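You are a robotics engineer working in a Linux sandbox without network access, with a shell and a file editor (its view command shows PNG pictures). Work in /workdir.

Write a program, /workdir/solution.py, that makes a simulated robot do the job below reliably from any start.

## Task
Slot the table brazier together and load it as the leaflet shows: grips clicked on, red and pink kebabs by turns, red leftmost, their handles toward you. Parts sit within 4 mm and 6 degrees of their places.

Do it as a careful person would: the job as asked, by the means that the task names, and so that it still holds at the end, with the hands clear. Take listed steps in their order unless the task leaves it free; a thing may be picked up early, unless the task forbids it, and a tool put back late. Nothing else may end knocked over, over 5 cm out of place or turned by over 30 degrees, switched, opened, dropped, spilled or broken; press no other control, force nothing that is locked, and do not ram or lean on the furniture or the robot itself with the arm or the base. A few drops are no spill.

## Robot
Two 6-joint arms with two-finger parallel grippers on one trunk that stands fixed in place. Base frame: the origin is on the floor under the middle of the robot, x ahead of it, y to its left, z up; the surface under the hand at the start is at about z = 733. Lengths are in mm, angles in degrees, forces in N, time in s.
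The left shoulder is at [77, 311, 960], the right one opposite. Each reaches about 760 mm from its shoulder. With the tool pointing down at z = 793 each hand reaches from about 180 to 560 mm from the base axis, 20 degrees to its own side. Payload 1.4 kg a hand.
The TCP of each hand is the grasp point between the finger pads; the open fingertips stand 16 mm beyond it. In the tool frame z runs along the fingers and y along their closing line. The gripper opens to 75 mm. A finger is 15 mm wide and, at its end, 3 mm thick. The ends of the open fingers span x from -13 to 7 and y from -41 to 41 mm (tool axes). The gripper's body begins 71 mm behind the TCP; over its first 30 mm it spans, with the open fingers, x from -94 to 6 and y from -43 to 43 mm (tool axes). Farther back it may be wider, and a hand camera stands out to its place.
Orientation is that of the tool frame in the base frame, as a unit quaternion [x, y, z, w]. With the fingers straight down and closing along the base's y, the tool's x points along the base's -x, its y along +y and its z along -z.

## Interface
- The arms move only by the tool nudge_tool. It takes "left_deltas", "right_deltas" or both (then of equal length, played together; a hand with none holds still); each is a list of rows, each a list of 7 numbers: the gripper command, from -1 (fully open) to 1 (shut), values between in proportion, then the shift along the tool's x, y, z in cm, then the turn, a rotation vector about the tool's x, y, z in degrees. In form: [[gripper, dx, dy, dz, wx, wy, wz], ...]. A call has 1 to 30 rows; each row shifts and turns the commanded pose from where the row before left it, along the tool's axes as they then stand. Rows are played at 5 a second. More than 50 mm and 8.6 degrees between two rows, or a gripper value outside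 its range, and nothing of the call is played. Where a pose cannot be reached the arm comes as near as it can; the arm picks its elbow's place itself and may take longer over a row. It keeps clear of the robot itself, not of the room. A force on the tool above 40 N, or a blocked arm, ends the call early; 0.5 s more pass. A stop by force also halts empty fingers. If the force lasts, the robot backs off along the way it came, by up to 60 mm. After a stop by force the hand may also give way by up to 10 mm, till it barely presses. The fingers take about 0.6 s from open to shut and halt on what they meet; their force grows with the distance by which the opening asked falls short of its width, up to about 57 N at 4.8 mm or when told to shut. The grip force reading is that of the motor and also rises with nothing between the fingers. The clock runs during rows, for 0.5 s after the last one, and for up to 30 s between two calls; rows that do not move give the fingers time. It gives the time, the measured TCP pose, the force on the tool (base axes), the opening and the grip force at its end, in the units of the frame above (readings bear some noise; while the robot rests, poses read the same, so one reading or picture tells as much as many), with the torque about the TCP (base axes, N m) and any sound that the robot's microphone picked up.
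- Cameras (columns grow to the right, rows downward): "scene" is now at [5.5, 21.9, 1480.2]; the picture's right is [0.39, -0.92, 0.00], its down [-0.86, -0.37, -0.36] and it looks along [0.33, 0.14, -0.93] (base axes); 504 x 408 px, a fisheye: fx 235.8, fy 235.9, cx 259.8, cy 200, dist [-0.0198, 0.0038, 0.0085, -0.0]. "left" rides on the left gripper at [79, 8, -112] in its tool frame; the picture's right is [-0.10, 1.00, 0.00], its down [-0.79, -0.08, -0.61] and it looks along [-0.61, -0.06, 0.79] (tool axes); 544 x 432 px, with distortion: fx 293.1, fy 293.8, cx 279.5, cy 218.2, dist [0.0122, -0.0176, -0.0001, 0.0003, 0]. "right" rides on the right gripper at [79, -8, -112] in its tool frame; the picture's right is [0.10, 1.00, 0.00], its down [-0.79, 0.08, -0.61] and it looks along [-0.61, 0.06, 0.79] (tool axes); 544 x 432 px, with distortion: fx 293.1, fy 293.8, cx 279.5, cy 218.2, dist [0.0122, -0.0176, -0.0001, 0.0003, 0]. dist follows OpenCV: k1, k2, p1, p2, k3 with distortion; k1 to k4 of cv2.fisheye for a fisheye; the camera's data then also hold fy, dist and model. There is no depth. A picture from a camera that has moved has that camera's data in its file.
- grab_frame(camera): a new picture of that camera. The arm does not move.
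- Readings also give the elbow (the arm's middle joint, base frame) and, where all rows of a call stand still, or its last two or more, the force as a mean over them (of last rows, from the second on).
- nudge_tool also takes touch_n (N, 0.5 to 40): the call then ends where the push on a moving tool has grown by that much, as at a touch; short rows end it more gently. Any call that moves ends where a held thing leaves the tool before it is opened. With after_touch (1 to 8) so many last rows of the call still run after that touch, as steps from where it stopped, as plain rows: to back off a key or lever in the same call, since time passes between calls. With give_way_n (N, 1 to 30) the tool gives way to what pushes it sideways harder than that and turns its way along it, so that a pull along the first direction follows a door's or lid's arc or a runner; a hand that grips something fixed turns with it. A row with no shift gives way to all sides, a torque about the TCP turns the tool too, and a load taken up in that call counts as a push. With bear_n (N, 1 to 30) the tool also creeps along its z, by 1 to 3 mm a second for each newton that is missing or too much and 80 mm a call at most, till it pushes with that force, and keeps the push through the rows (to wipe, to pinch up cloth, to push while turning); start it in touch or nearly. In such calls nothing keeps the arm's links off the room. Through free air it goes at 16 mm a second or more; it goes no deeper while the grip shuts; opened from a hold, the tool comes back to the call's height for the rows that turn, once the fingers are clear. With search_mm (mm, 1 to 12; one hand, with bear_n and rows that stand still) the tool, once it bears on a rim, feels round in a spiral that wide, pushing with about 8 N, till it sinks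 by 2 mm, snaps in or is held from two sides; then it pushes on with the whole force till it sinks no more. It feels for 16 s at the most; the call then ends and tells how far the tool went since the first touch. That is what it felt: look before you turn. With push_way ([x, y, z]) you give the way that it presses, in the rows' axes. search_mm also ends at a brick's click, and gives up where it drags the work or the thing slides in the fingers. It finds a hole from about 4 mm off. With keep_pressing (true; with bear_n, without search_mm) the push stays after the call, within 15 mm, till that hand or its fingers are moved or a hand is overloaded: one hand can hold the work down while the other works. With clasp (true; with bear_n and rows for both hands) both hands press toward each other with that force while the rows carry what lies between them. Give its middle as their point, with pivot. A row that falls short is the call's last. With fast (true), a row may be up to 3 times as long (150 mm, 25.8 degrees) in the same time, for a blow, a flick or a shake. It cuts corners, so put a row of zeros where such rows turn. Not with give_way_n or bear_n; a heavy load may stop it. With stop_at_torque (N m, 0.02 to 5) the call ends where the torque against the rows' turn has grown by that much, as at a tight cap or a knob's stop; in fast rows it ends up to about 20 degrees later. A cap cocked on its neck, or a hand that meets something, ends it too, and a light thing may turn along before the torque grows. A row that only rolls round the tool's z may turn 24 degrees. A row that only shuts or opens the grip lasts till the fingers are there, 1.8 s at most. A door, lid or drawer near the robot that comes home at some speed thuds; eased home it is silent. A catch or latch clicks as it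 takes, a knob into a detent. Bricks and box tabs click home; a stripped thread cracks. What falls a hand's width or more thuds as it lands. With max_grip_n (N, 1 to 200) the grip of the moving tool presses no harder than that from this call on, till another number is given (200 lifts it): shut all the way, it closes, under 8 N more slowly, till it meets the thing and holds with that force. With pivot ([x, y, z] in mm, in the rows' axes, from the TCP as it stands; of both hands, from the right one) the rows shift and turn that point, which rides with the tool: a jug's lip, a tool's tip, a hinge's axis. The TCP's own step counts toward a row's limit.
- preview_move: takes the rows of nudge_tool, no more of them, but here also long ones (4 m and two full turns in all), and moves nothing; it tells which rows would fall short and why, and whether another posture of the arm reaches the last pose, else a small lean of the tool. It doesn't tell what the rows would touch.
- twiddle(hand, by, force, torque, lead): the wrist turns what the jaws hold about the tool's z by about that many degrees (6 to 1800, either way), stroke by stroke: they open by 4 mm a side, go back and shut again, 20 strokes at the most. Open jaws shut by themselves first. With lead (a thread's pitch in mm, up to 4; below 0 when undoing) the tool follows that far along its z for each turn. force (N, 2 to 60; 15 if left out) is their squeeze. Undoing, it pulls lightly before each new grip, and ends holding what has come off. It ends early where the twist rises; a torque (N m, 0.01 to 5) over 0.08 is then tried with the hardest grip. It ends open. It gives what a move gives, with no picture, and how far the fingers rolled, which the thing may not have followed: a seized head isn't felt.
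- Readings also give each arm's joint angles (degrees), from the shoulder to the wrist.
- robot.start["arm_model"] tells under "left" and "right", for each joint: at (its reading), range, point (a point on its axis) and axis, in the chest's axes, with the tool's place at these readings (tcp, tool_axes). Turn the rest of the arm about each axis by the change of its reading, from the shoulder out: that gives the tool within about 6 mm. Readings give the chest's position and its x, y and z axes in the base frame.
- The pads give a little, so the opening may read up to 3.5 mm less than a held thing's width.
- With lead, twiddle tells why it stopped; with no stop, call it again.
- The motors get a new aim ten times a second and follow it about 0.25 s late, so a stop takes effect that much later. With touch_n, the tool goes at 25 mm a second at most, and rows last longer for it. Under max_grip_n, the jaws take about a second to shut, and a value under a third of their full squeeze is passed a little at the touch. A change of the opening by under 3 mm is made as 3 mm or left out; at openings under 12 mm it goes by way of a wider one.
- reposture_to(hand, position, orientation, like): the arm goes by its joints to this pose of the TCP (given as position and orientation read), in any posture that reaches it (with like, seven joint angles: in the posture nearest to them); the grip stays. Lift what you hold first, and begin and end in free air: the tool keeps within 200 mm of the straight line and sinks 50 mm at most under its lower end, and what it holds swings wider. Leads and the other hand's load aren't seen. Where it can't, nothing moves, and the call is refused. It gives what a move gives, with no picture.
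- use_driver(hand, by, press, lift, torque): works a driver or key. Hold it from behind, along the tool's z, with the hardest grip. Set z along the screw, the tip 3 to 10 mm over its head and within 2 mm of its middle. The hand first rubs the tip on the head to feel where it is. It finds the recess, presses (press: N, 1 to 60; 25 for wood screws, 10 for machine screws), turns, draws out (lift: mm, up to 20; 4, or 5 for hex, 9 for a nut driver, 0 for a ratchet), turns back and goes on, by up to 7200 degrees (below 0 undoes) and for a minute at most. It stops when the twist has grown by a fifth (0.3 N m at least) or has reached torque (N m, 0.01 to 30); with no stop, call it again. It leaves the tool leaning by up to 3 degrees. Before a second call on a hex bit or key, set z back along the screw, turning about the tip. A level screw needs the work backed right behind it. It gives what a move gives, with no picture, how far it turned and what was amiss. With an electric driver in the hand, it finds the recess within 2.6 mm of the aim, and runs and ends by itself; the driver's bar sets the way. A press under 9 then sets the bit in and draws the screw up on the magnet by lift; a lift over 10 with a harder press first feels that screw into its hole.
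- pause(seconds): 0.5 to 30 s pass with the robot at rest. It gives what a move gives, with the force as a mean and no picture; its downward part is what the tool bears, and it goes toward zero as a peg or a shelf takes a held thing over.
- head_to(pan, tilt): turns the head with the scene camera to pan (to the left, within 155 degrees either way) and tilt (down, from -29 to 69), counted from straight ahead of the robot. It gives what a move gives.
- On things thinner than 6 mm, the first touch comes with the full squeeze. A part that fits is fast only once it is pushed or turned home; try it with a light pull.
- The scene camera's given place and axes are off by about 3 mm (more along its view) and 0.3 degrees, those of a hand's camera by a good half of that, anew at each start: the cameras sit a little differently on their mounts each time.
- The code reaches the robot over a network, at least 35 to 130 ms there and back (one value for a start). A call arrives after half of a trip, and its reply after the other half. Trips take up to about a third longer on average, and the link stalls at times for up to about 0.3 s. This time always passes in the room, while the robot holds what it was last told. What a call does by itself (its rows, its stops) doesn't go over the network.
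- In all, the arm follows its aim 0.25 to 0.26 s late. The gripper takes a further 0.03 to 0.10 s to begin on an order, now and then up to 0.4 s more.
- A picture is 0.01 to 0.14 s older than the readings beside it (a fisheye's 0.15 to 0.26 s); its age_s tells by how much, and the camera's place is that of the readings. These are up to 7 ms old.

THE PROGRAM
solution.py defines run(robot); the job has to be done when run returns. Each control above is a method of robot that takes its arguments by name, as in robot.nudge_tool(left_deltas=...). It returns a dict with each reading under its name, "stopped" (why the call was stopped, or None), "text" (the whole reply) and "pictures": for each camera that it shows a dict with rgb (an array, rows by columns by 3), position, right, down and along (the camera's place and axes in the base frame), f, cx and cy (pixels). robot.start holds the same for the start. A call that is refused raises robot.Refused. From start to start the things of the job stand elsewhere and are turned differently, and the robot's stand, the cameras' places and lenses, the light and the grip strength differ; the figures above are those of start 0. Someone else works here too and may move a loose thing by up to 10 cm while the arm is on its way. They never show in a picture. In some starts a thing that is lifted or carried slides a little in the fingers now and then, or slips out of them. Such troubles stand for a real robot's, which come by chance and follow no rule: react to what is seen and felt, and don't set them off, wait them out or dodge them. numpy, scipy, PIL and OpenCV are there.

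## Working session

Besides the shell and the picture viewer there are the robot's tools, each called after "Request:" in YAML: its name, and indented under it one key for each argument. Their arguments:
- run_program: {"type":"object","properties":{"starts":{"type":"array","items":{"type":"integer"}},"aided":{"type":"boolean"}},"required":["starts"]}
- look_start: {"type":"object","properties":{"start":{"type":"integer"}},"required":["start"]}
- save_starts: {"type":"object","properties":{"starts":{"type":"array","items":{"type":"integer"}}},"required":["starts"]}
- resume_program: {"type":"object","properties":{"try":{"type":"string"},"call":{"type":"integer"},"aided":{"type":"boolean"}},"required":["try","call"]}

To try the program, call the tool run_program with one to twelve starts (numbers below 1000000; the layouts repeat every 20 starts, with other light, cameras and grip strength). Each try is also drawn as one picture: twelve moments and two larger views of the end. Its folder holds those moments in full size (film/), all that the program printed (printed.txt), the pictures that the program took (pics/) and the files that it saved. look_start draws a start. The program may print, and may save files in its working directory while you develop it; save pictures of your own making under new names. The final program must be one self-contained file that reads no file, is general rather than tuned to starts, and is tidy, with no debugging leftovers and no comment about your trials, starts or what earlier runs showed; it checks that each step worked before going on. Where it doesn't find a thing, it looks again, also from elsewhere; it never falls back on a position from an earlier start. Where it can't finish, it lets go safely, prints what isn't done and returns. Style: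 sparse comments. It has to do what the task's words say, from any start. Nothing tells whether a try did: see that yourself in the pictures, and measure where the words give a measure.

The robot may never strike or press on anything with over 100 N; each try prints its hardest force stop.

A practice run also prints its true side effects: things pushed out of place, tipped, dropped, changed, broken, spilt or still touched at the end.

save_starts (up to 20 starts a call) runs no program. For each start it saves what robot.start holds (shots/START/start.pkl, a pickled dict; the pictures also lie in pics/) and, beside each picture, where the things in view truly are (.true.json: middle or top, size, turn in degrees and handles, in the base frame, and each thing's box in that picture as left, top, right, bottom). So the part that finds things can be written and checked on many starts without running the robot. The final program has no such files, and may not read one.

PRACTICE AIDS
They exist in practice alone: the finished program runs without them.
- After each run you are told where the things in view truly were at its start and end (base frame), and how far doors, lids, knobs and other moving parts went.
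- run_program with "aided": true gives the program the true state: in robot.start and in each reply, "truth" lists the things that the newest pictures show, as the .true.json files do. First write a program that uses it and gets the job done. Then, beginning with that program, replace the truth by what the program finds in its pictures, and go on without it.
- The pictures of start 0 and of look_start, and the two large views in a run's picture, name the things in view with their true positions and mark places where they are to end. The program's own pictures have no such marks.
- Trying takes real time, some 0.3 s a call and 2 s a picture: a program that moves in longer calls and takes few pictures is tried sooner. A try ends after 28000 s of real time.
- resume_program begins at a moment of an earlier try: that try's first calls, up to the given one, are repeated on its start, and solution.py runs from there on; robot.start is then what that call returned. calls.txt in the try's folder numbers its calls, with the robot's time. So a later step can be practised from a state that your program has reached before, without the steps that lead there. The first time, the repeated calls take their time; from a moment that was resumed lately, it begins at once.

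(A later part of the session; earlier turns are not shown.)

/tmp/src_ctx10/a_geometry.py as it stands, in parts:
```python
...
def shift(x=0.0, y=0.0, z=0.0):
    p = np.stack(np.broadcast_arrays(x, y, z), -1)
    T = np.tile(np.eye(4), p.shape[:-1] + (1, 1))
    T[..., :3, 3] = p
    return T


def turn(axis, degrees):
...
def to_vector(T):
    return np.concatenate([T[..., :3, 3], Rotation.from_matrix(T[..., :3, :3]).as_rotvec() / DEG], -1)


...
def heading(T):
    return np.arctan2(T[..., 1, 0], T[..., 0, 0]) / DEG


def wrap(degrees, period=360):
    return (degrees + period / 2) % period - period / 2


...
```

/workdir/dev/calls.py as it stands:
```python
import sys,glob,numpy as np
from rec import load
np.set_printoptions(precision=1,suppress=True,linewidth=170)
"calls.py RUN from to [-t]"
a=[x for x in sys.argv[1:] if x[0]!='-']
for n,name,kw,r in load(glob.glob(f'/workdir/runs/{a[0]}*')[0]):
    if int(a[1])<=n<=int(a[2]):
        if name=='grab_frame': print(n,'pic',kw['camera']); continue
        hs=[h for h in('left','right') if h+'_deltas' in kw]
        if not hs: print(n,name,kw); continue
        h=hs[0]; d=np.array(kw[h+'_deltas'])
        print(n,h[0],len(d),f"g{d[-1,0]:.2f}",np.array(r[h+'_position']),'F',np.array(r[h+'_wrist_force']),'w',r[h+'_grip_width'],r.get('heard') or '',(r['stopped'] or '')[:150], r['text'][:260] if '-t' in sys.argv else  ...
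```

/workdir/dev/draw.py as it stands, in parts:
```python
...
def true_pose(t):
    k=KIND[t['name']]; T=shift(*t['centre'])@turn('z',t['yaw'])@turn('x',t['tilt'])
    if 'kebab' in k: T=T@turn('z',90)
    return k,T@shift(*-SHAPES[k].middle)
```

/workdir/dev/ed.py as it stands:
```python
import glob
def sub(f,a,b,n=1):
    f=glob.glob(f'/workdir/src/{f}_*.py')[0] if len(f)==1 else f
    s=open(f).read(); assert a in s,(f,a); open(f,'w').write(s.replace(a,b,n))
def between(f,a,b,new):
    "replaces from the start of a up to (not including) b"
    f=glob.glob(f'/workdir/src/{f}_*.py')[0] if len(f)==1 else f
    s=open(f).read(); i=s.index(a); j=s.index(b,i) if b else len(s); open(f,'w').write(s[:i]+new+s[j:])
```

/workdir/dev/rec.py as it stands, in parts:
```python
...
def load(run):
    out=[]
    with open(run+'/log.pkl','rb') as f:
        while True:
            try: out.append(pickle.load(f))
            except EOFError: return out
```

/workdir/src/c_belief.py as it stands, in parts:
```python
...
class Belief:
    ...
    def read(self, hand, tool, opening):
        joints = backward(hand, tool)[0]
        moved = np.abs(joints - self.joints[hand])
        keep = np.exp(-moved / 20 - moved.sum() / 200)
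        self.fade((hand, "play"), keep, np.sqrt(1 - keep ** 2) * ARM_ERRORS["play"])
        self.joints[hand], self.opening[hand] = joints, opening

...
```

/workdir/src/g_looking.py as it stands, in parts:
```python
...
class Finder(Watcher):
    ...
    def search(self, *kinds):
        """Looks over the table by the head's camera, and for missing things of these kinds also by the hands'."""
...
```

View /workdir/v/o.png

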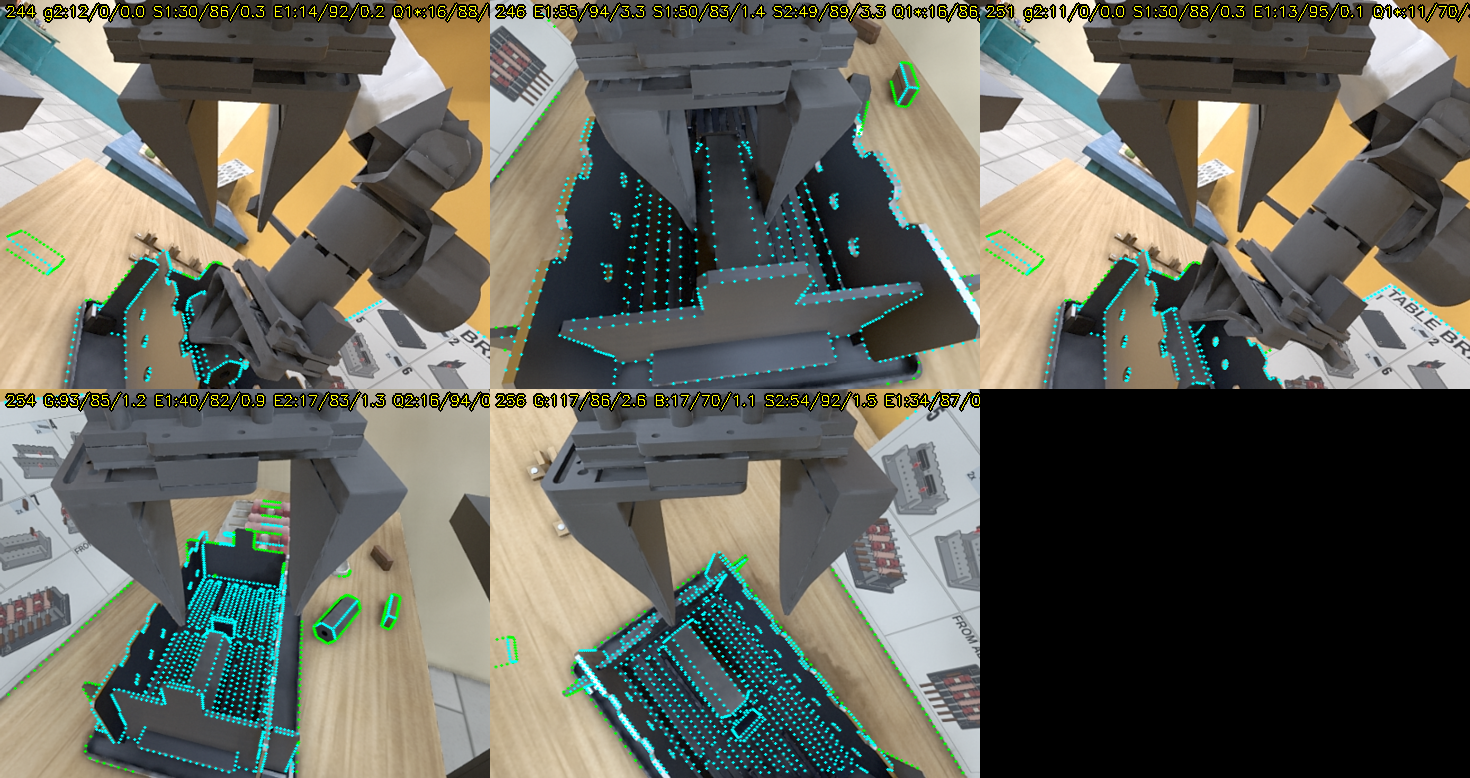

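```bash
cd /workdir/dev; cat rec.py; ls ../runs | tail -60 | tr '\n' ' '; ls ../runs/053_start76; grep -h -A12 "put briq" ../runs/0{4,5}*/dev.log | grep -E "down|placed" | sed 's/  */ /g' | paste - - | head -70 | cut -c1-150
```

```text
import pickle,copy,os,time
class Recorder:
    "wraps the robot; logs calls and replies"
    def __init__(s,robot):
        s.r=robot; s.start=robot.start; s.Refused=robot.Refused; s.n=0; s.npic=0; s.f=open('log.pkl','ab'); s.truth=robot.start.get('truth')
        s.dump('start',{},robot.start)
    def dump(s,name,kw,r):
        r=dict(r); r['pictures']={c:{k:v for k,v in p.items() if k!='rgb'} for c,p in (r.get('pictures') or {}).items()}
        pickle.dump((s.n,name,kw,r),s.f); s.f.flush()
    def __getattr__(s,name):
        f=getattr(s.r,name)
        def g(**kw):
            s.n+=1; r=f(**kw); s.dump(name,kw,r)
            if r.get('truth') is not None: s.truth=r['truth']
            return r
        return g
def load(run):
    out=[]
    with open(run+'/log.pkl','rb') as f:
        while True:
            try: out.append(pickle.load(f))
            except EOFError: return out
033_start27 034_start27 035_start22 035_start36 036_start22 037_start22 038_start22 039_start22 040_start20 040_start29 040_start37 040_start38 041_start46 042_start23 042_start40 042_start58 043_start31 043_start34 043_start56 043_start78 044_start21 044_start30 044_start35 044_start47 044_start57 044_start76 045_start30 046_start45 046_start50 046_start54 046_start62 046_start66 046_start68 046_start73 046_start79 047_start80 047_start82 047_start86 047_start90 048_start82 049_start82 050_start82 051_start100 051_start101 051_start102 051_start103 051_start104 051_start105 051_start106 051_start107 051_start108 051_start109 052_start102 052_start105 052_start107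 052_start109 053_start65 053_start67 053_start76 053_start77 calls.txt
ck0.pk
ck101.pk
ck111.pk
ck127.pk
ck140.pk
ck151.pk
ck171.pk
ck180.pk
ck201.pk
ck211.pk
ck229.pk
ck238.pk
ck251.pk
ck265.pk
ck287.pk
ck303.pk
ck306.pk
ck308.pk
ck310.pk
ck312.pk
ck314.pk
ck316.pk
ck40.pk
ck60.pk
ck68.pk
ck84.pk
dev.log
film
film.png
log.pkl
obs
pics
printed.txt
solution.py
 down [-0.3 0.8 -1.6 -0.1 0.1 0.1] [0.8 0.3 1.4]	 placed [ 0. -0.1 -0.9 0.2 0. 0. ]
 down [-0. 1. -2.3 0.4 -0.2 0. ] [-0.9 -0.1 0.8]	 placed [ 0.7 1.3 -0.6 0. -0. 0.2]
 down [ 0.1 0.3 -1.4 -0.1 -0.1 -0. ] [ 0.3 -0. 1.6]	 placed [-0.2 0.2 -0.2 -0.1 -0. 0.1]
 down [-0.2 -0.4 -0.7 -0.1 0. 0.3] [-0.4 0.2 2.3]	 placed [-0.6 0.2 -0.1 -0.3 -0. 0.3]
 down [-0.4 0.3 -0.8 0.6 0.1 0.1] [0.2 0.4 2.3]	 placed [-0.7 0.4 0.2 0.5 0. 0.1]
 down [-0.1 0.7 6.4 0.1 0.1 -0. ] [0.7 0.2 0.4]	 placed [ 0.3 1. -0. 0.1 -0. -0. ]
 down [-1.1 0.3 6.5 -0.1 -0.1 0.3] [0.1 1.2 0.5]	 placed [-0.2 1.2 -0.1 -0.1 -0.1 -0. ]
 down [-0.2 0.4 6.1 -0.3 0. 0.3] [0.4 0.3 0.1]	 placed [ 0.2 2.7 0.1 -0.1 0. 0.3]
 down [-0.3 0.1 8.2 -0.2 -0.1 -0.2] [-0.1 -0.4 2.3]	 placed [ 0.1 0.4 0.2 -0.1 -0. -0. ]
 down [-0.1 0.5 5.8 0.1 0.2 -0. ] [-0.5 -0.2 -0.2]	 placed [-0.8 -0.1 -0.2 -0.1 -0.1 -0. ]
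 down [-1.1 0.9 6.6 -0.2 0.1 -0.1] [0.6 1.2 0.7]	 placed [-0.6 1.4 -0.1 -0. -0. -0.3]
 down [ 0.7 -1.2 4.6 0.1 0. -0.1] [-1.2 -0.7 -1.5]	 placed [ 1. -1.3 0.1 -0.1 -0.1 0.1]
 down [-0. -0.8 4.7 -0.4 -0. -0.1] [-0.7 0. -1.3]	 placed [ 0.1 -0.6 0.1 0.5 0. 0. ]
 down [ 0.2 0. 6.4 -0.2 0. -0.1] [-0.1 0.2 0.3]	 placed [ 0.2 -1.1 -0. 0.1 -0. 0. ]
 down [-0.1 0.6 7.4 -0. -0.1 -0.2] [0.6 0.1 1.4]	 placed [ 0.4 0.5 -0.1 0.3 0. -0.2]
 down [-0.2 -0.6 6.2 -0.1 0.3 0.2] [-0.6 0.1 0.2]	 placed [-1.5 -1.9 -0.3 -0.3 0.1 0.2]
 down [-0.5 -1.1 5.2 -0. 0.1 -0. ] [ 1.1 -0.4 -0.8]	 placed [-0.3 -0.8 -0.1 0.2 -0. -0.1]
 down [-0.5 0. 5.7 -0. 0.1 -0.1] [-0.1 -0.5 -0.3]	 placed [-0.9 -0.2 0. -0.2 0. -0.2]
 down [-0.1 -0.5 6.6 0.2 -0.1 -0.1] [-0.6 0.1 0.5]	 placed [-0.7 -1.2 -0.6 0.1 0. -0.1]
 down [-1. 0.6 4.6 0.1 -0.1 0.1] [-0.5 -1.1 -1.4]	 placed [-1.3 -0.1 0.4 -0.8 -0. 0.3]
 down [-0.9 -0.4 6.4 -0. 0.4 -0.1] [-0.6 0.8 0.1]	 placed [-2. 0.6 -0.4 -0.2 0.3 0. ]
 down [ 0.9 -0.7 5.7 -0.2 0.1 0.2] [ 0.4 1. -0.4]	 placed [-0.1 0.1 -0.7 -0.8 0. -0.2]
 down [ 0.3 -0.4 7.2 -0.4 -0. -0.1] [-0.3 -0.4 1.1]	 placed [ 1.4 -1. -0. 0.1 -0. 0. ]
 down [-0.6 -0.4 6.4 -0.1 0.1 -0. ] [ 0.4 -0.5 0.4]	 placed [-0.1 -1.4 0.2 -0.1 0. 0. ]
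 down [ 0.2 0.3 5. 0.1 -0.1 -0.1] [ 0.3 -0.2 -1. ]	 placed [ 0.2 0.4 0.1 0.1 -0. -0. ]
 down [-0.1 -0.2 6.2 0.2 0.1 -0. ] [ 0.2 -0. 0.2]	 placed [-1.3 -0. -0.4 0.1 -0.1 0.1]
 down [ 0.5 -0.8 4.7 0.1 -0.3 -0. ] [-0.9 -0.5 -1.3]	 placed [ 0.2 0.9 -0. -0.7 -0. 0.6]
 down [-0.3 0.5 5.4 0.1 0. -0.1] [ 0.4 0.3 -0.5]	 placed [-0.4 0.4 0. 0.4 -0. 0. ]
 down [ 1.5 0.1 6.2 0.3 0.1 -0.2] [-0. -1.5 0.1]	 placed [-0.2 1.5 -0.3 -0.3 0.1 0.1]
 down [-0.1 -0.9 5.2 -0.1 -0.1 -0. ] [-1. 0.2 -0.8]	 placed [-0.2 -0.8 0.1 0.5 0.1 -0.4]
 down [-0.1 0.8 5.8 0.2 0. 0.2] [-0.9 -0.1 -0.3]	 placed [-0.2 1. -0.1 -0.1 0. 0.2]
 down [ 0.2 -0.3 6.2 -0.1 -0.2 0. ] [-0.4 -0.2 0.2]	 placed [ 0.6 -0.8 -0.2 -0.3 0. 0.1]
 down [ 0.6 0.1 5.6 -0.2 0.1 -0.1] [ 0.1 -0.6 -0.4]	 placed [ 1.7 1. -0.4 0. 0.1 -0.1]
 down [-0.7 1.1 8.3 -0. 0. -0.2] [1.1 0.7 2.3]	 placed [-1.8 1.7 0.6 0.3 -0. -0.1]
 down [ 0.2 0.1 7. -0. -0.3 0.2] [-0.1 0.2 1.1]	 placed [ 0.3 0.3 -0.1 -0.1 -0.1 -0.1]
 down [ 0.3 1. 7.3 0.4 -0. 0. ] [ 1. -0.2 1.3]	 placed [-0.5 2. 0.3 0.2 0. -0. ]
 down [ 0.7 -0.6 5.4 -0.3 0.1 0.2] [ 0.5 0.8 -0.5]	 placed [ 0.1 -0.2 -0.4 -0.3 -0.1 0.6]
 down [-0.3 0.1 6.2 0.1 -0.1 0.1] [0.3 0.2 0.3]	 placed [-1.3 -1.7 -1.6 1.3 0.2 0.1]
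 down [ 1.4 0.4 5.7 0.1 -0.5 -0.1] [ 0.4 -1.4 -0.3]	 placed [ 1.5 0.6 0.2 -0. 0.1 -0.2]
 down [-0.7 0.6 6.8 0.4 0.1 0. ] [0.6 0.7 0.8]	 placed [-1.3 1.6 0.1 0.1 0.2 -0. ]
 down [-0.3 1.2 7.1 -0.1 0.2 -0.1] [-1. -0.4 1.1]	 placed [-0.7 3.4 -0.3 -0.8 -0.1 -0.4]
 down [ 0.9 2.5 14.1 0.1 0.1 0. ] [-2.6 0.5 8.1]	 down [ 0.8 -0.9 5.8 -0.3 0.1 -0.1] [-0.7 -1. -0.2]
 placed [ 0.6 -1. 0.1 0.1 -0.1 0.1]	 down [-0.5 -1.1 5.9 -0.2 0. 0.1] [ 1.2 -0.3 -0. ]
 placed [-0.2 -0.9 -0.1 0.1 0.1 0.1]	 down [-0.2 -0.5 4.5 -0.3 0.1 0.1] [ 0.4 -0. -1.4]
 down [ 0.6 2.3 10.3 0.5 -0.2 0.2] [ 2.6 -0.3 4.5]	 down [ 0.3 -0.7 6.1 0.1 0.2 -0.3] [0.6 0.4 0.2]
 placed [ 0.1 -0.7 -0.1 -0.2 0. -0.3]	 down [-0.3 0.2 5.8 0. 0.1 -0.1] [-0.2 -0.3 -0.2]
 placed [ 0.4 0.4 -0.3 0.5 -0.1 0. ]	
```

```bash
cd /workdir/dev; cat > t65.py <<'EOF'
"true offsets of briquettes and grate after each release, and the hand's shift during the release"
import sys,glob,re; sys.path[:0]=['/workdir/src','/workdir/dev']
from hook import *
from j_job import *
from rec import load
def rel(tr,key,near=None):
    b=[true_pose(t)[1] for t in tr if t['name']=='brazier base']
    if not b: return []
    b=b[0]; b=shift(*b[:2,3],733)@turn('z',heading(b)%180)
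    return [to_vector(inv(b)@shift(*t['centre'])@turn('z',t['yaw'])) for t in tr if key in t['name']]
for run in sorted(glob.glob('/workdir/runs/0[45]*')):
    try: L=load(run); txt=open(run+'/dev.log').read()
    except Exception: continue
    L={n:(name,kw,r) for n,name,kw,r in L}
    for m in re.finditer(r'put (briq\w+|grate) (\w+).*?(?=CHECKPOINT (\d+))',txt,re.S):
        if 'placed' not in m.group(0): continue
        ck=int(m.group(3)); hand=m.group(2)
        if ck not in L or not L[ck][2].get('truth'): continue
        opens=[n for n in range(ck,ck-12,-1) if L[n][0]=='nudge_tool' and L[n][2][hand+'_grip_width']-L[n-1][2][hand+'_grip_width']>3]
        if not opens: continue
        n=opens[0]; p=lambda k:np.array(L[k][2][hand+'_position'])
        tr=L[ck][2]['truth']; q=[v for v in rel(tr,'briq' if 'briq' in m.group(1) else 'grate') if v[2]>45]
        g=rel(tr,'grate')
        s=' '.join(str(np.r_[abs(v[0])-68*('briq' in m.group(1)),v[1],wrap(v[5],180)].round(1)) for v in q)
        print(run[-12:],m.group(1)[:5],s,'| G',g[0][:2] if g else '','| relax',p(n-1)-p(n-2),'open',p(n)-p(n-1),'w',L[n][2][hand+'_grip_width'],re.search(r'placed (.*)',m.group(0)).group(1)[:12])
EOF
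python3 t65.py | sed 's/  */ /g'
```

```text
Traceback (most recent call last):
  File "/workdir/dev/t65.py", line 19, in <module>
    opens=[n for n in range(ck,ck-12,-1) if L[n][0]=='nudge_tool' and L[n][2][hand+'_grip_width']-L[n-1][2][hand+'_grip_width']>3]
                                                                                                  ~~~~~~~~~^^^^^^^^^^^^^^^^^^^^
KeyError: 'left_grip_width'
```

```bash
cd /workdir/dev; python3 - <<'EOF'
from ed import *
f='/workdir/dev/t65.py'
sub(f,"        opens=[n for n in range(ck,ck-12,-1) if L[n][0]=='nudge_tool' and L[n][2][hand+'_grip_width']-L[n-1][2][hand+'_grip_width']>3]","        ns=[n for n in range(ck,ck-16,-1) if n in L and L[n][0]=='nudge_tool']\n        opens=[a for a,b in zip(ns,ns[1:]) if L[a][2][hand+'_grip_width']-L[b][2][hand+'_grip_width']>3]")
EOF
python3 t65.py | sed 's/  */ /g'
```

```text
/040_start29 grate [ 2. -1. 0.] | G [ 2. -1.] | relax [0.2 0.2 0.4] open [ 0. 0.1 -0.1] w 27.8 [ 1.1 -0.1 -
/040_start29 briqu [0. 0. 0.] | G [ 2. -1.] | relax [0.5 0.2 0.9] open [ 0. -0.1 0. ] w 60.3 [ 0. -0.1 -
/040_start29 briqu [0. 0. 0.] [0. 0. 0.] | G [ 2. -1.] | relax [0.1 0. 0.1] open [0.4 0.2 0.6] w 60.2 [ 0.7 1.3 -
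/042_start23 grate [ 1. -0.2 0. ] | G [ 1. -0.2] | relax [0.1 0.7 0. ] open [ 0.2 -0.2 -0.9] w 27.7 [-0.9 -1.2 
/042_start23 briqu [ 1.2 -0.2 1. ] | G [ 1. -0.2] | relax [-0.4 -1. 0.7] open [0.1 0.1 0.1] w 60.1 [-0.2 0.2 -
/042_start23 briqu [ 0.4 -1. 1. ] [ 1.2 -0.2 1. ] | G [ 1. -0.2] | relax [0.4 0.6 0. ] open [0.2 0.2 0.2] w 60.1 [-0.6 0.2 -
/042_start40 grate [ 1. -0. 0.] | G [ 1. -0.] | relax [-0.4 -0.8 -0.9] open [-0.6 0.1 -1.4] w 27.6 [ 0.1 0. -
/042_start40 briqu [ 1. -0.4 0. ] [-44.4 40.8 -5. ] | G [-0. -1.] | relax [-0.2 -0.6 0.8] open [-0.2 1. -0.7] w 60.2 [-0.7 0.4 
/043_start31 grate [ 0.8 -1.2 0. ] | G [ 0.8 -1.2] | relax [-0.1 -0.4 0.8] open [0.7 0.1 0.5] w 27.8 [-0.1 0.6 -
/043_start31 briqu [-0.3 -1.8 0. ] | G [ 0.8 -1.2] | relax [ 1.5 -0.9 0.8] open [-0.5 0.5 -0.4] w 60.2 [ 0.3 1. -
/043_start31 briqu [-0.7 -1.3 0. ] [-0.3 -1.8 0. ] | G [ 0.8 -1.2] | relax [2.6 1.4 3.3] open [-0.1 -0.1 0. ] w 60.5 [-0.2 1.2 -
/043_start34 grate [ 1. -0.1 0. ] | G [ 1. -0.1] | relax [0. 0. 0.2] open [ 1.4 -0.8 1.2] w 27.9 [ 0.5 -0.2 -
/043_start34 briqu [-0.8 -3.4 0. ] | G [ 1. -0.1] | relax [ 2. -1.2 1.9] open [-1.2 0.2 -1. ] w 60.3 [ 0.2 2.7 
/043_start34 briqu [-0.8 -3.4 0. ] [-1.4 0.3 0. ] | G [ 1. -0.1] | relax [-0.1 -0.3 0.4] open [-0.1 0. 0.1] w 60.6 [ 0.1 0.4 
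/043_start78 grate [ 1.5 -2.4 0. ] | G [ 1.5 -2.4] | relax [ 0.3 -0.4 0.2] open [-0.7 -1.1 0.3] w 27.8 [-0.6 1. -
/043_start78 briqu [-0.3 -0.2 0. ] | G [ 1.5 -2.4] | relax [ 0.4 -0.6 0.8] open [ 0. 0.1 -0.1] w 60.5 [-0.8 -0.1 -
/043_start78 briqu [-0.3 -0.2 0. ] [-1.1 -1. 0. ] | G [ 1.5 -2.4] | relax [0.4 1.1 0.3] open [0. 0. 0.] w 60.5 [-0.6 1.4 -
/044_start21 grate [1. 2. 0.] | G [1. 2.] | relax [-1.7 1.1 -0.4] open [ 0.8 -0.1 0.9] w 27.7 [-0.2 -0.9 -
/044_start21 briqu [-1. 1. 0.] | G [1. 2.] | relax [-0.3 0. -0.3] open [1.5 0.2 0. ] w 60.5 [ 1. -1.3 
/044_start21 briqu [-1. 1. 0.] [1. 1. 0.] | G [1. 2.] | relax [-0.4 -0.1 0.4] open [0.8 0.3 1.6] w 46.0 [ 0.1 -0.6 
/044_start30 grate [ 1. -0.1 0. ] | G [ 1. -0.1] | relax [0.5 1.8 0.1] open [ 0. -0.3 0.1] w 27.9 [-0.5 -0.5 
/044_start30 briqu [-1. -1.5 0. ] | G [ 1. -0.1] | relax [ 0.4 -0.9 0.6] open [0. 0.1 0. ] w 60.3 [ 0.2 -1.1 -
/044_start30 briqu [ 0.1 0.6 -1. ] [-1. -1.5 0. ] | G [ 1. -0.1] | relax [-0.1 -0.7 0.9] open [-0.7 0. -0.6] w 60.3 [ 0.4 0.5 -
/044_start35 grate [2.1 0.7 0. ] | G [2.1 0.7] | relax [-0.5 -0.3 0.3] open [0.2 0.4 0. ] w 27.8 [ 0.8 0.9 
/044_start35 briqu [2.7 1.4 0. ] | G [2.1 0.7] | relax [-1.2 0.9 -1.5] open [-0.1 0.1 -0.6] w 60.5 [-1.5 -1.9 -
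/044_start35 briqu [2.7 1.4 0. ] [-0.4 -0.8 0. ] | G [2.1 0.7] | relax [-0.2 0.3 -0.2] open [-0.3 -0.4 0. ] w 60.5 [-0.3 -0.8 -
/044_start57 grate [ 2. -0.1 1. ] | G [ 2. -0.1] | relax [0.4 1.2 0.1] open [0.6 0.7 0. ] w 27.8 [-0.4 1.2 -
/044_start57 briqu [-0.9 -0.7 0. ] | G [ 2. -0.1] | relax [ 0.8 -0.3 -0.1] open [ 0. -0.1 0. ] w 60.4 [-0.9 -0.2 
/044_start57 briqu [-0.9 -0.7 0. ] [-1. 2.7 0. ] | G [ 2. -0.1] | relax [-1.4 1.4 -1.4] open [-0.2 -0.5 -0.2] w 60.4 [-0.7 -1.2 -
/044_start76 grate [1.2 0.8 0. ] | G [1.2 0.8] | relax [ 0.2 1.1 -0.1] open [ 1.3 -0.2 1.2] w 27.7 [-0.4 -0.8 
/044_start76 briqu [-1.1 -0.6 0. ] | G [1.2 0.8] | relax [ 0.9 -0.9 1.3] open [ 0.1 0.3 -0.2] w 60.5 [-1.3 -0.1 
/044_start76 briqu [-1.1 -0.6 0. ] [-2.9 -0.7 0. ] | G [1.2 0.8] | relax [-0.6 -0.7 1.3] open [-0.3 0.2 -0.4] w 60.5 [-2. 0.6 -
/046_start45 grate [0. 0. 0.] | G [0. 0.] | relax [-0.1 0.5 0. ] open [ 0.2 0. -0.1] w 27.8 [-0.7 -0.9 
/046_start45 briqu [-0.8 1.9 0. ] | G [0. 0.] | relax [-0.6 0.1 -0.2] open [ 0.7 -0.5 1.2] w 60.4 [-0.1 0.1 -
/046_start45 briqu [-0.8 1.9 0. ] [0.4 1.4 0. ] | G [ 1. -0.2] | relax [0.8 0.8 0.8] open [-1.7 -0.1 -1.2] w 60.4 [ 1.4 -1. -
/046_start50 grate [ 2. -0.1 0. ] | G [ 2. -0.1] | relax [0.1 0.5 0.1] open [-0.1 -0.2 0.1] w 27.8 [-0.5 -0.4 
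/046_start50 briqu [ 0. -1.6 0. ] | G [ 2. -0.1] | relax [ 0.8 -0.8 0.5] open [0.2 0.3 0. ] w 60.4 [-0.1 -1.4 
/046_start50 briqu [ 0.2 -1.4 0. ] [ 0. -1.6 0. ] | G [ 2. -0.1] | relax [1.1 0.3 1.1] open [-0.1 -0.1 0.1] w 60.4 [ 0.2 0.4 
/046_start54 grate [ 1. -0.1 0. ] | G [ 1. -0.1] | relax [-0.7 0.1 -0.3] open [ 1.5 -0.1 1.3] w 27.8 [ 0.2 -0.1 -
/046_start54 briqu [-0.4 -0.4 0. ] | G [ 1. -0.1] | relax [ 0.7 -0.9 0.7] open [0.3 0.2 0. ] w 60.3 [-1.3 -0. -
/046_start66 grate [0. 0. 0.] | G [0. 0.] | relax [-0.4 -1. -0.4] open [-0.3 -0.4 0.1] w 27.9 [ 0.7 0.3 -
/046_start66 briqu [-1. -0.8 0. ] | G [0. 0.] | relax [ 2.1 -1.5 1.4] open [0.1 0.1 0. ] w 48.4 [ 0.2 0.9 -
/046_start68 grate [ 0. -1. 0.] | G [-0. -1.] | relax [ 0.5 1.4 -1. ] open [ 0.8 -0.8 0.3] w 27.8 [ 1.1 0.7 
/046_start68 briqu [ 1. -0.4 0. ] [-32.5 43.8 2. ] | G [-0. -1.] | relax [-0.1 0.6 0.4] open [ 5.3 -1. 2.3] w 60.3 [-0.4 0.4 
/046_start73 grate [1. 0. 0.] | G [1. 0.] | relax [-0.3 -0.5 0.7] open [ 0.1 -0.5 0.2] w 27.8 [-0.1 -0.8 -
/046_start73 briqu [-0.9 -2.8 0. ] | G [1. 0.] | relax [1.1 0.1 0.5] open [0.1 0. 0.1] w 60.5 [-0.2 1.5 -
/046_start73 briqu [-0.9 -2.8 0. ] [-1. 0.8 -1. ] | G [1. 0.] | relax [0.9 0.6 0.5] open [-0.1 -0.1 0. ] w 60.5 [-0.2 -0.8 
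/046_start79 grate [ 1. -0. 0.] | G [ 1. -0.] | relax [0.4 0.6 0.2] open [-0.3 -0.2 -0.3] w 27.8 [ 0. -0.4 -
/046_start79 briqu [ 0. -0.4 0. ] | G [ 1. -0.] | relax [ 0.9 -0.6 1.1] open [0.2 0.5 0.1] w 60.3 [-0.2 1. -
/046_start79 briqu [-0. 1.4 -1. ] [ 0. -0.4 0. ] | G [ 1. -0.] | relax [-0.2 -0.1 0. ] open [ 0.1 -0.2 -0.1] w 60.3 [ 0.6 -0.8 -
052_start102 grate [0. 0. 0.] | G [0. 0.] | relax [0.1 0.2 0. ] open [-0.3 1. -0.6] w 27.8 [-0. 0.9 -
052_start102 briqu [-2. 0.2 0. ] | G [0. 0.] | relax [ 1. -1.2 0.3] open [-0.2 -0.4 0.2] w 60.5 [ 1.7 1. -
052_start102 briqu [-2. -3.2 0. ] [-2. 0.2 0. ] | G [0. 0.] | relax [1.3 1.5 1.8] open [-0.4 -0.5 -0.5] w 48.4 [-1.8 1.7 
052_start105 grate [1.1 0.9 0. ] | G [1.1 0.9] | relax [ 0.4 2.9 -0.6] open [ 0.9 -1.4 1.6] w 27.6 [ 0.6 -0.2 -
052_start105 briqu [-0.8 1.5 0. ] | G [1.1 0.9] | relax [-0.4 -0.9 0.7] open [-0.8 0.5 0.7] w 60.5 [ 0.3 0.3 -
052_start105 briqu [-0.8 1.5 0. ] [ 0.2 -2.4 1. ] | G [1.1 0.9] | relax [0.7 0.6 1.1] open [-0.1 0.3 0.2] w 60.5 [-0.5 2. 
052_start107 grate [0. 0. 1.] | G [0. 0.] | relax [-0.4 -0.3 0.2] open [ 0.1 -0.1 0.1] w 27.8 [-0.3 -0.2 -
052_start107 briqu [-0.2 3.1 1. ] | G [-0.2 4.1] | relax [-0.1 -0.5 0.3] open [ 5.1 -0.2 0.1] w 60.3 [ 0.1 -0.2 -
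052_start107 briqu [-0.2 3.1 1. ] [-0.1 2. 1. ] | G [-0.2 4.1] | relax [0.1 0. 0.4] open [-0.1 -0.2 -0.1] w 48.4 [-1.3 -1.7 -
052_start109 grate [ 0.1 -1. 0. ] | G [-0.1 -1. ] | relax [0.4 1.9 0.1] open [ 0.9 -0.8 0.5] w 27.8 [-0.7 -0.9 -
052_start109 briqu [-0. -2.6 -1. ] | G [-0.1 -1. ] | relax [ 1.6 -0.1 0.2] open [-0.6 1.1 -1. ] w 60.3 [ 1.5 0.6 
052_start109 briqu [-0.8 -2.5 0. ] [-0. -2.6 -1. ] | G [-0.1 -1. ] | relax [0.6 0.4 1.8] open [ 0.2 -0.4 0.2] w 60.5 [-1.3 1.6 
/053_start65 grate [ 1. 0.2 -1. ] | G [-1. 0.2] | relax [-0.6 -0.3 -0.3] open [-0.4 0. -0.4] w 27.8 [ 1.8 -1.1 -
/053_start65 briqu [ 0.8 2.9 -1. ] | G [-1. 0.2] | relax [-0.2 0.8 -0.2] open [0.6 0.1 0.7] w 60.4 [-0.7 3.4 -
/053_start67 grate [1.4 1.7 0. ] | G [1.4 1.7] | relax [ 0.1 -0.7 -0.2] open [-0.3 0.2 -0.7] w 27.8 [ 0.8 1.4 -
/053_start67 briqu [0.7 0.7 0. ] | G [1.4 1.7] | relax [ 0.1 -0.4 -0.4] open [0. 0.1 0. ] w 60.5 [ 0.6 -1. 
/053_start67 briqu [ 0.7 -0.7 0. ] [0.7 0.7 0. ] | G [1.4 1.7] | relax [0.1 0. 0.5] open [ 1.1 -0.2 0.9] w 60.5 [-0.2 -0.9 -
/053_start76 grate [ 1. -0.2 0. ] | G [ 1. -0.2] | relax [0. 0.6 0.3] open [ 1.1 -0.5 1. ] w 27.7 [-0.5 0.4 -
/053_start76 briqu [-2.6 -3.4 0. ] | G [ 1. -0.2] | relax [ 2.6 -0.7 0.9] open [ 0.1 -0.1 -0.1] w 60.5 [-2.4 -2.2 -
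/053_start76 briqu [-2.4 3.7 1. ] [0.6 3.1 0. ] | G [1.5 2.8] | relax [ 4.6 -0.9 5.7] open [ 0.8 -0.2 -0.9] w 59.8 [ 0.3 6. 
/053_start77 grate [ 1. -0.1 0. ] | G [ 1. -0.1] | relax [-0.9 -0.9 0.2] open [-0.1 0.1 -0.1] w 27.8 [-0.2 0.3 -
/053_start77 briqu [ 1.1 -0.8 0. ] | G [ 1. -0.1] | relax [-0.1 -0.4 0.5] open [ 0. -0.1 0. ] w 60.4 [ 0.1 -0.7 -
/053_start77 briqu [ 1.1 -0.8 0. ] [-1.8 -0.4 0. ] | G [ 0.9 -1.1] | relax [-0.7 0.5 -0.5] open [ 0.8 -0.8 1.6] w 60.5 [ 0.4 0.4 -
```

```bash
cd /workdir/dev; python3 calls.py 053_start65 296 362 | cut -c1-210
```

```text
296 pic left
297 l 19 g1.00 [451.5  80.9 889.9] F [-6.9  4.4 -2. ] w 35.4   
298 pic left
299 l 2 g1.00 [447.6  78.  890.3] F [ 7.4 -4.3  0.5] w 35.4   
300 r 15 g0.36 [319.5 -53.1 961.4] F [-0.1 -0.1  2.3] w 23.8   
301 l 9 g1.00 [446.2  77.2 827.9] F [ 1.4 -0.6 15. ] w 35.4   
302 l 2 g1.00 [449.1  78.2 824.6] F [-2.1  0.5 16.8] w 35.5   
303 l 2 g1.00 [448.2  79.  814.2] F [ 0.6 -1.   3.6] w 31.5  stopped in row 2 (left hand): the held thing left the tool; the commanded pose is now the measured one 
304 l 8 g1.00 [449.2  78.5 864.6] F [-0.2 -1.1 -2.8] w 30.3   
305 l 27 g1.00 [ 138.9  415.6 1003.1] F [1.  1.7 1.2] w 30.3   
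306 r 14 g0.36 [ 165.1 -398.5 1002.5] F [ 1.3 -1.1 -0.5] w 23.8   
307 head_to {'pan': 0, 'tilt': 58}
308 pic scene
309 l 25 g1.00 [450.6  77.7 885. ] F [-6.7  4.1 -0.8] w 30.3   
310 pic left
311 l 2 g1.00 [447.5  78.6 889.9] F [ 1.3 -1.3 -2. ] w 30.3   
312 r 19 g0.36 [331.4  -2.4 950.3] F [-2.2 -2.9  0.3] w 23.8   
313 l 9 g1.00 [445.5  81.7 818.6] F [ 1.6 -0.3  0.7] w 30.3   
314 l 2 g1.00 [447.9  78.3 821.6] F [-4.4  3.5 -0.3] w 30.3   
315 pic left
316 pic right
317 l 2 g1.00 [448.1  77.8 818.6] F [ 6.9 -4.1 -2. ] w 30.3   
318 l 2 g1.00 [448.5  78.9 817.2] F [-4.5  1.8 -0.6] w 30.3   
319 l 2 g1.00 [448.3  79.4 815.2] F [ 3.2 -3.   7.5] w 30.3   
320 pic left
321 l 2 g1.00 [448.9  79.9 814.2] F [-6.3  1.4 10.5] w 30.4   
322 l 2 g1.00 [449.2  80.3 813.8] F [ 1.3 -3.  15.4] w 30.4   
323 l 2 g1.00 [449.3  80.5 813.4] F [-4.7  0.1 15.4] w 30.4   
324 l 3 g1.00 [447.6  80.8 810.4] F [-3.9  0.  27.4] w 30.5   
325 l 3 g1.00 [451.   79.9 815.4] F [-7.8  3.2  4.5] w 30.3   
326 pic left
327 pic right
328 l 2 g1.00 [450.6  79.7 815.1] F [ 3.1 -2.4  7. ] w 30.4   
329 l 2 g1.00 [450.2  80.  813.1] F [ 1.5 -2.  17.2] w 30.4   
330 pic left
331 l 2 g1.00 [450.6  79.7 812.3] F [-5.3  1.8 23.3] w 30.5   
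332 l 2 g1.00 [449.7  80.5 810.9] F [-3.  -0.8 28.2] w 30.5   
333 l 2 g1.00 [448.3  81.2 809.5] F [ 0.1 -2.5 29.1] w 30.6   
334 l 3 g1.00 [447.1  81.7 805. ] F [-6.   1.6 36. ] w 30.6   
335 l 3 g1.00 [451.1  79.5 812.3] F [-5.6  2.4 21.3] w 30.6   
336 pic left
337 pic right
338 l 2 g1.00 [450.7  80.2 811.8] F [-0.9 -1.5 21.9] w 30.6   
339 l 2 g1.00 [448.7  81.5 807. ] F [-5.  -0.7 28.4] w 30.6   
340 pic left
341 l 3 g1.00 [446.3  82.6 803.5] F [-4.1  2.4 32.3] w 30.8   
342 l 2 g1.00 [448.7  79.7 810.8] F [ 1.1  0.3 13.5] w 31.0  stopped in row 2 (left hand): the force on the tool passed its limit at 42 N (the readings are from after the stop); the commanded pose is now the me
343 l 9 g1.00 [450.7  78.6 852.7] F [ 0.6  0.3 -3.4] w 30.4   
344 l 26 g1.00 [ 146.5  432.2 1028.3] F [ 2.8 -0.2  0.1] w 30.4   
345 l 2 g1.00 [ 139.6  419.5 1008.6] F [1.6 1.  0.7] w 30.4   
346 r 19 g0.36 [ 164.5 -393.4 1003.9] F [ 0.  -0.1 -2.3] w 23.8   
347 head_to {'pan': 0, 'tilt': 58}
348 pic scene
349 l 24 g1.00 [423.3 121.3 857.9] F [-5.   8.1  0.6] w 30.6   
350 l 8 g1.00 [426.2 119.8 901.5] F [-1.7  4.2 -3.1] w 30.5   
351 l 23 g1.00 [ 161.8  432.1 1023.9] F [2.1 1.  0.6] w 30.5   
352 l 2 g1.00 [ 143.8  417.9 1008. ] F [1.3 1.8 1.6] w 30.5   
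353 head_to {'pan': 0, 'tilt': 58}
354 pic scene
355 l 25 g1.00 [418.8  98.9 854.4] F [-9.2 12.1  0.3] w 30.6   
356 l 8 g1.00 [421.3  94.1 899.7] F [-3.8  4.4 -3.6] w 30.6   
357 l 23 g1.00 [ 163.6  437.2 1024. ] F [1.9 1.6 1.6] w 30.6   
358 l 2 g1.00 [ 144.1  421.6 1007. ] F [1.1 1.3 1.3] w 30.6   
359 head_to {'pan': 0, 'tilt': 58}
360 pic scene
361 l 25 g1.00 [444.2  44.  861.9] F [-1.8  4.5  3.2] w 30.5   
362 l 8 g1.00 [438.   41.4 908.5] F [-5.3  3.2 -2.5] w 30.5   
```

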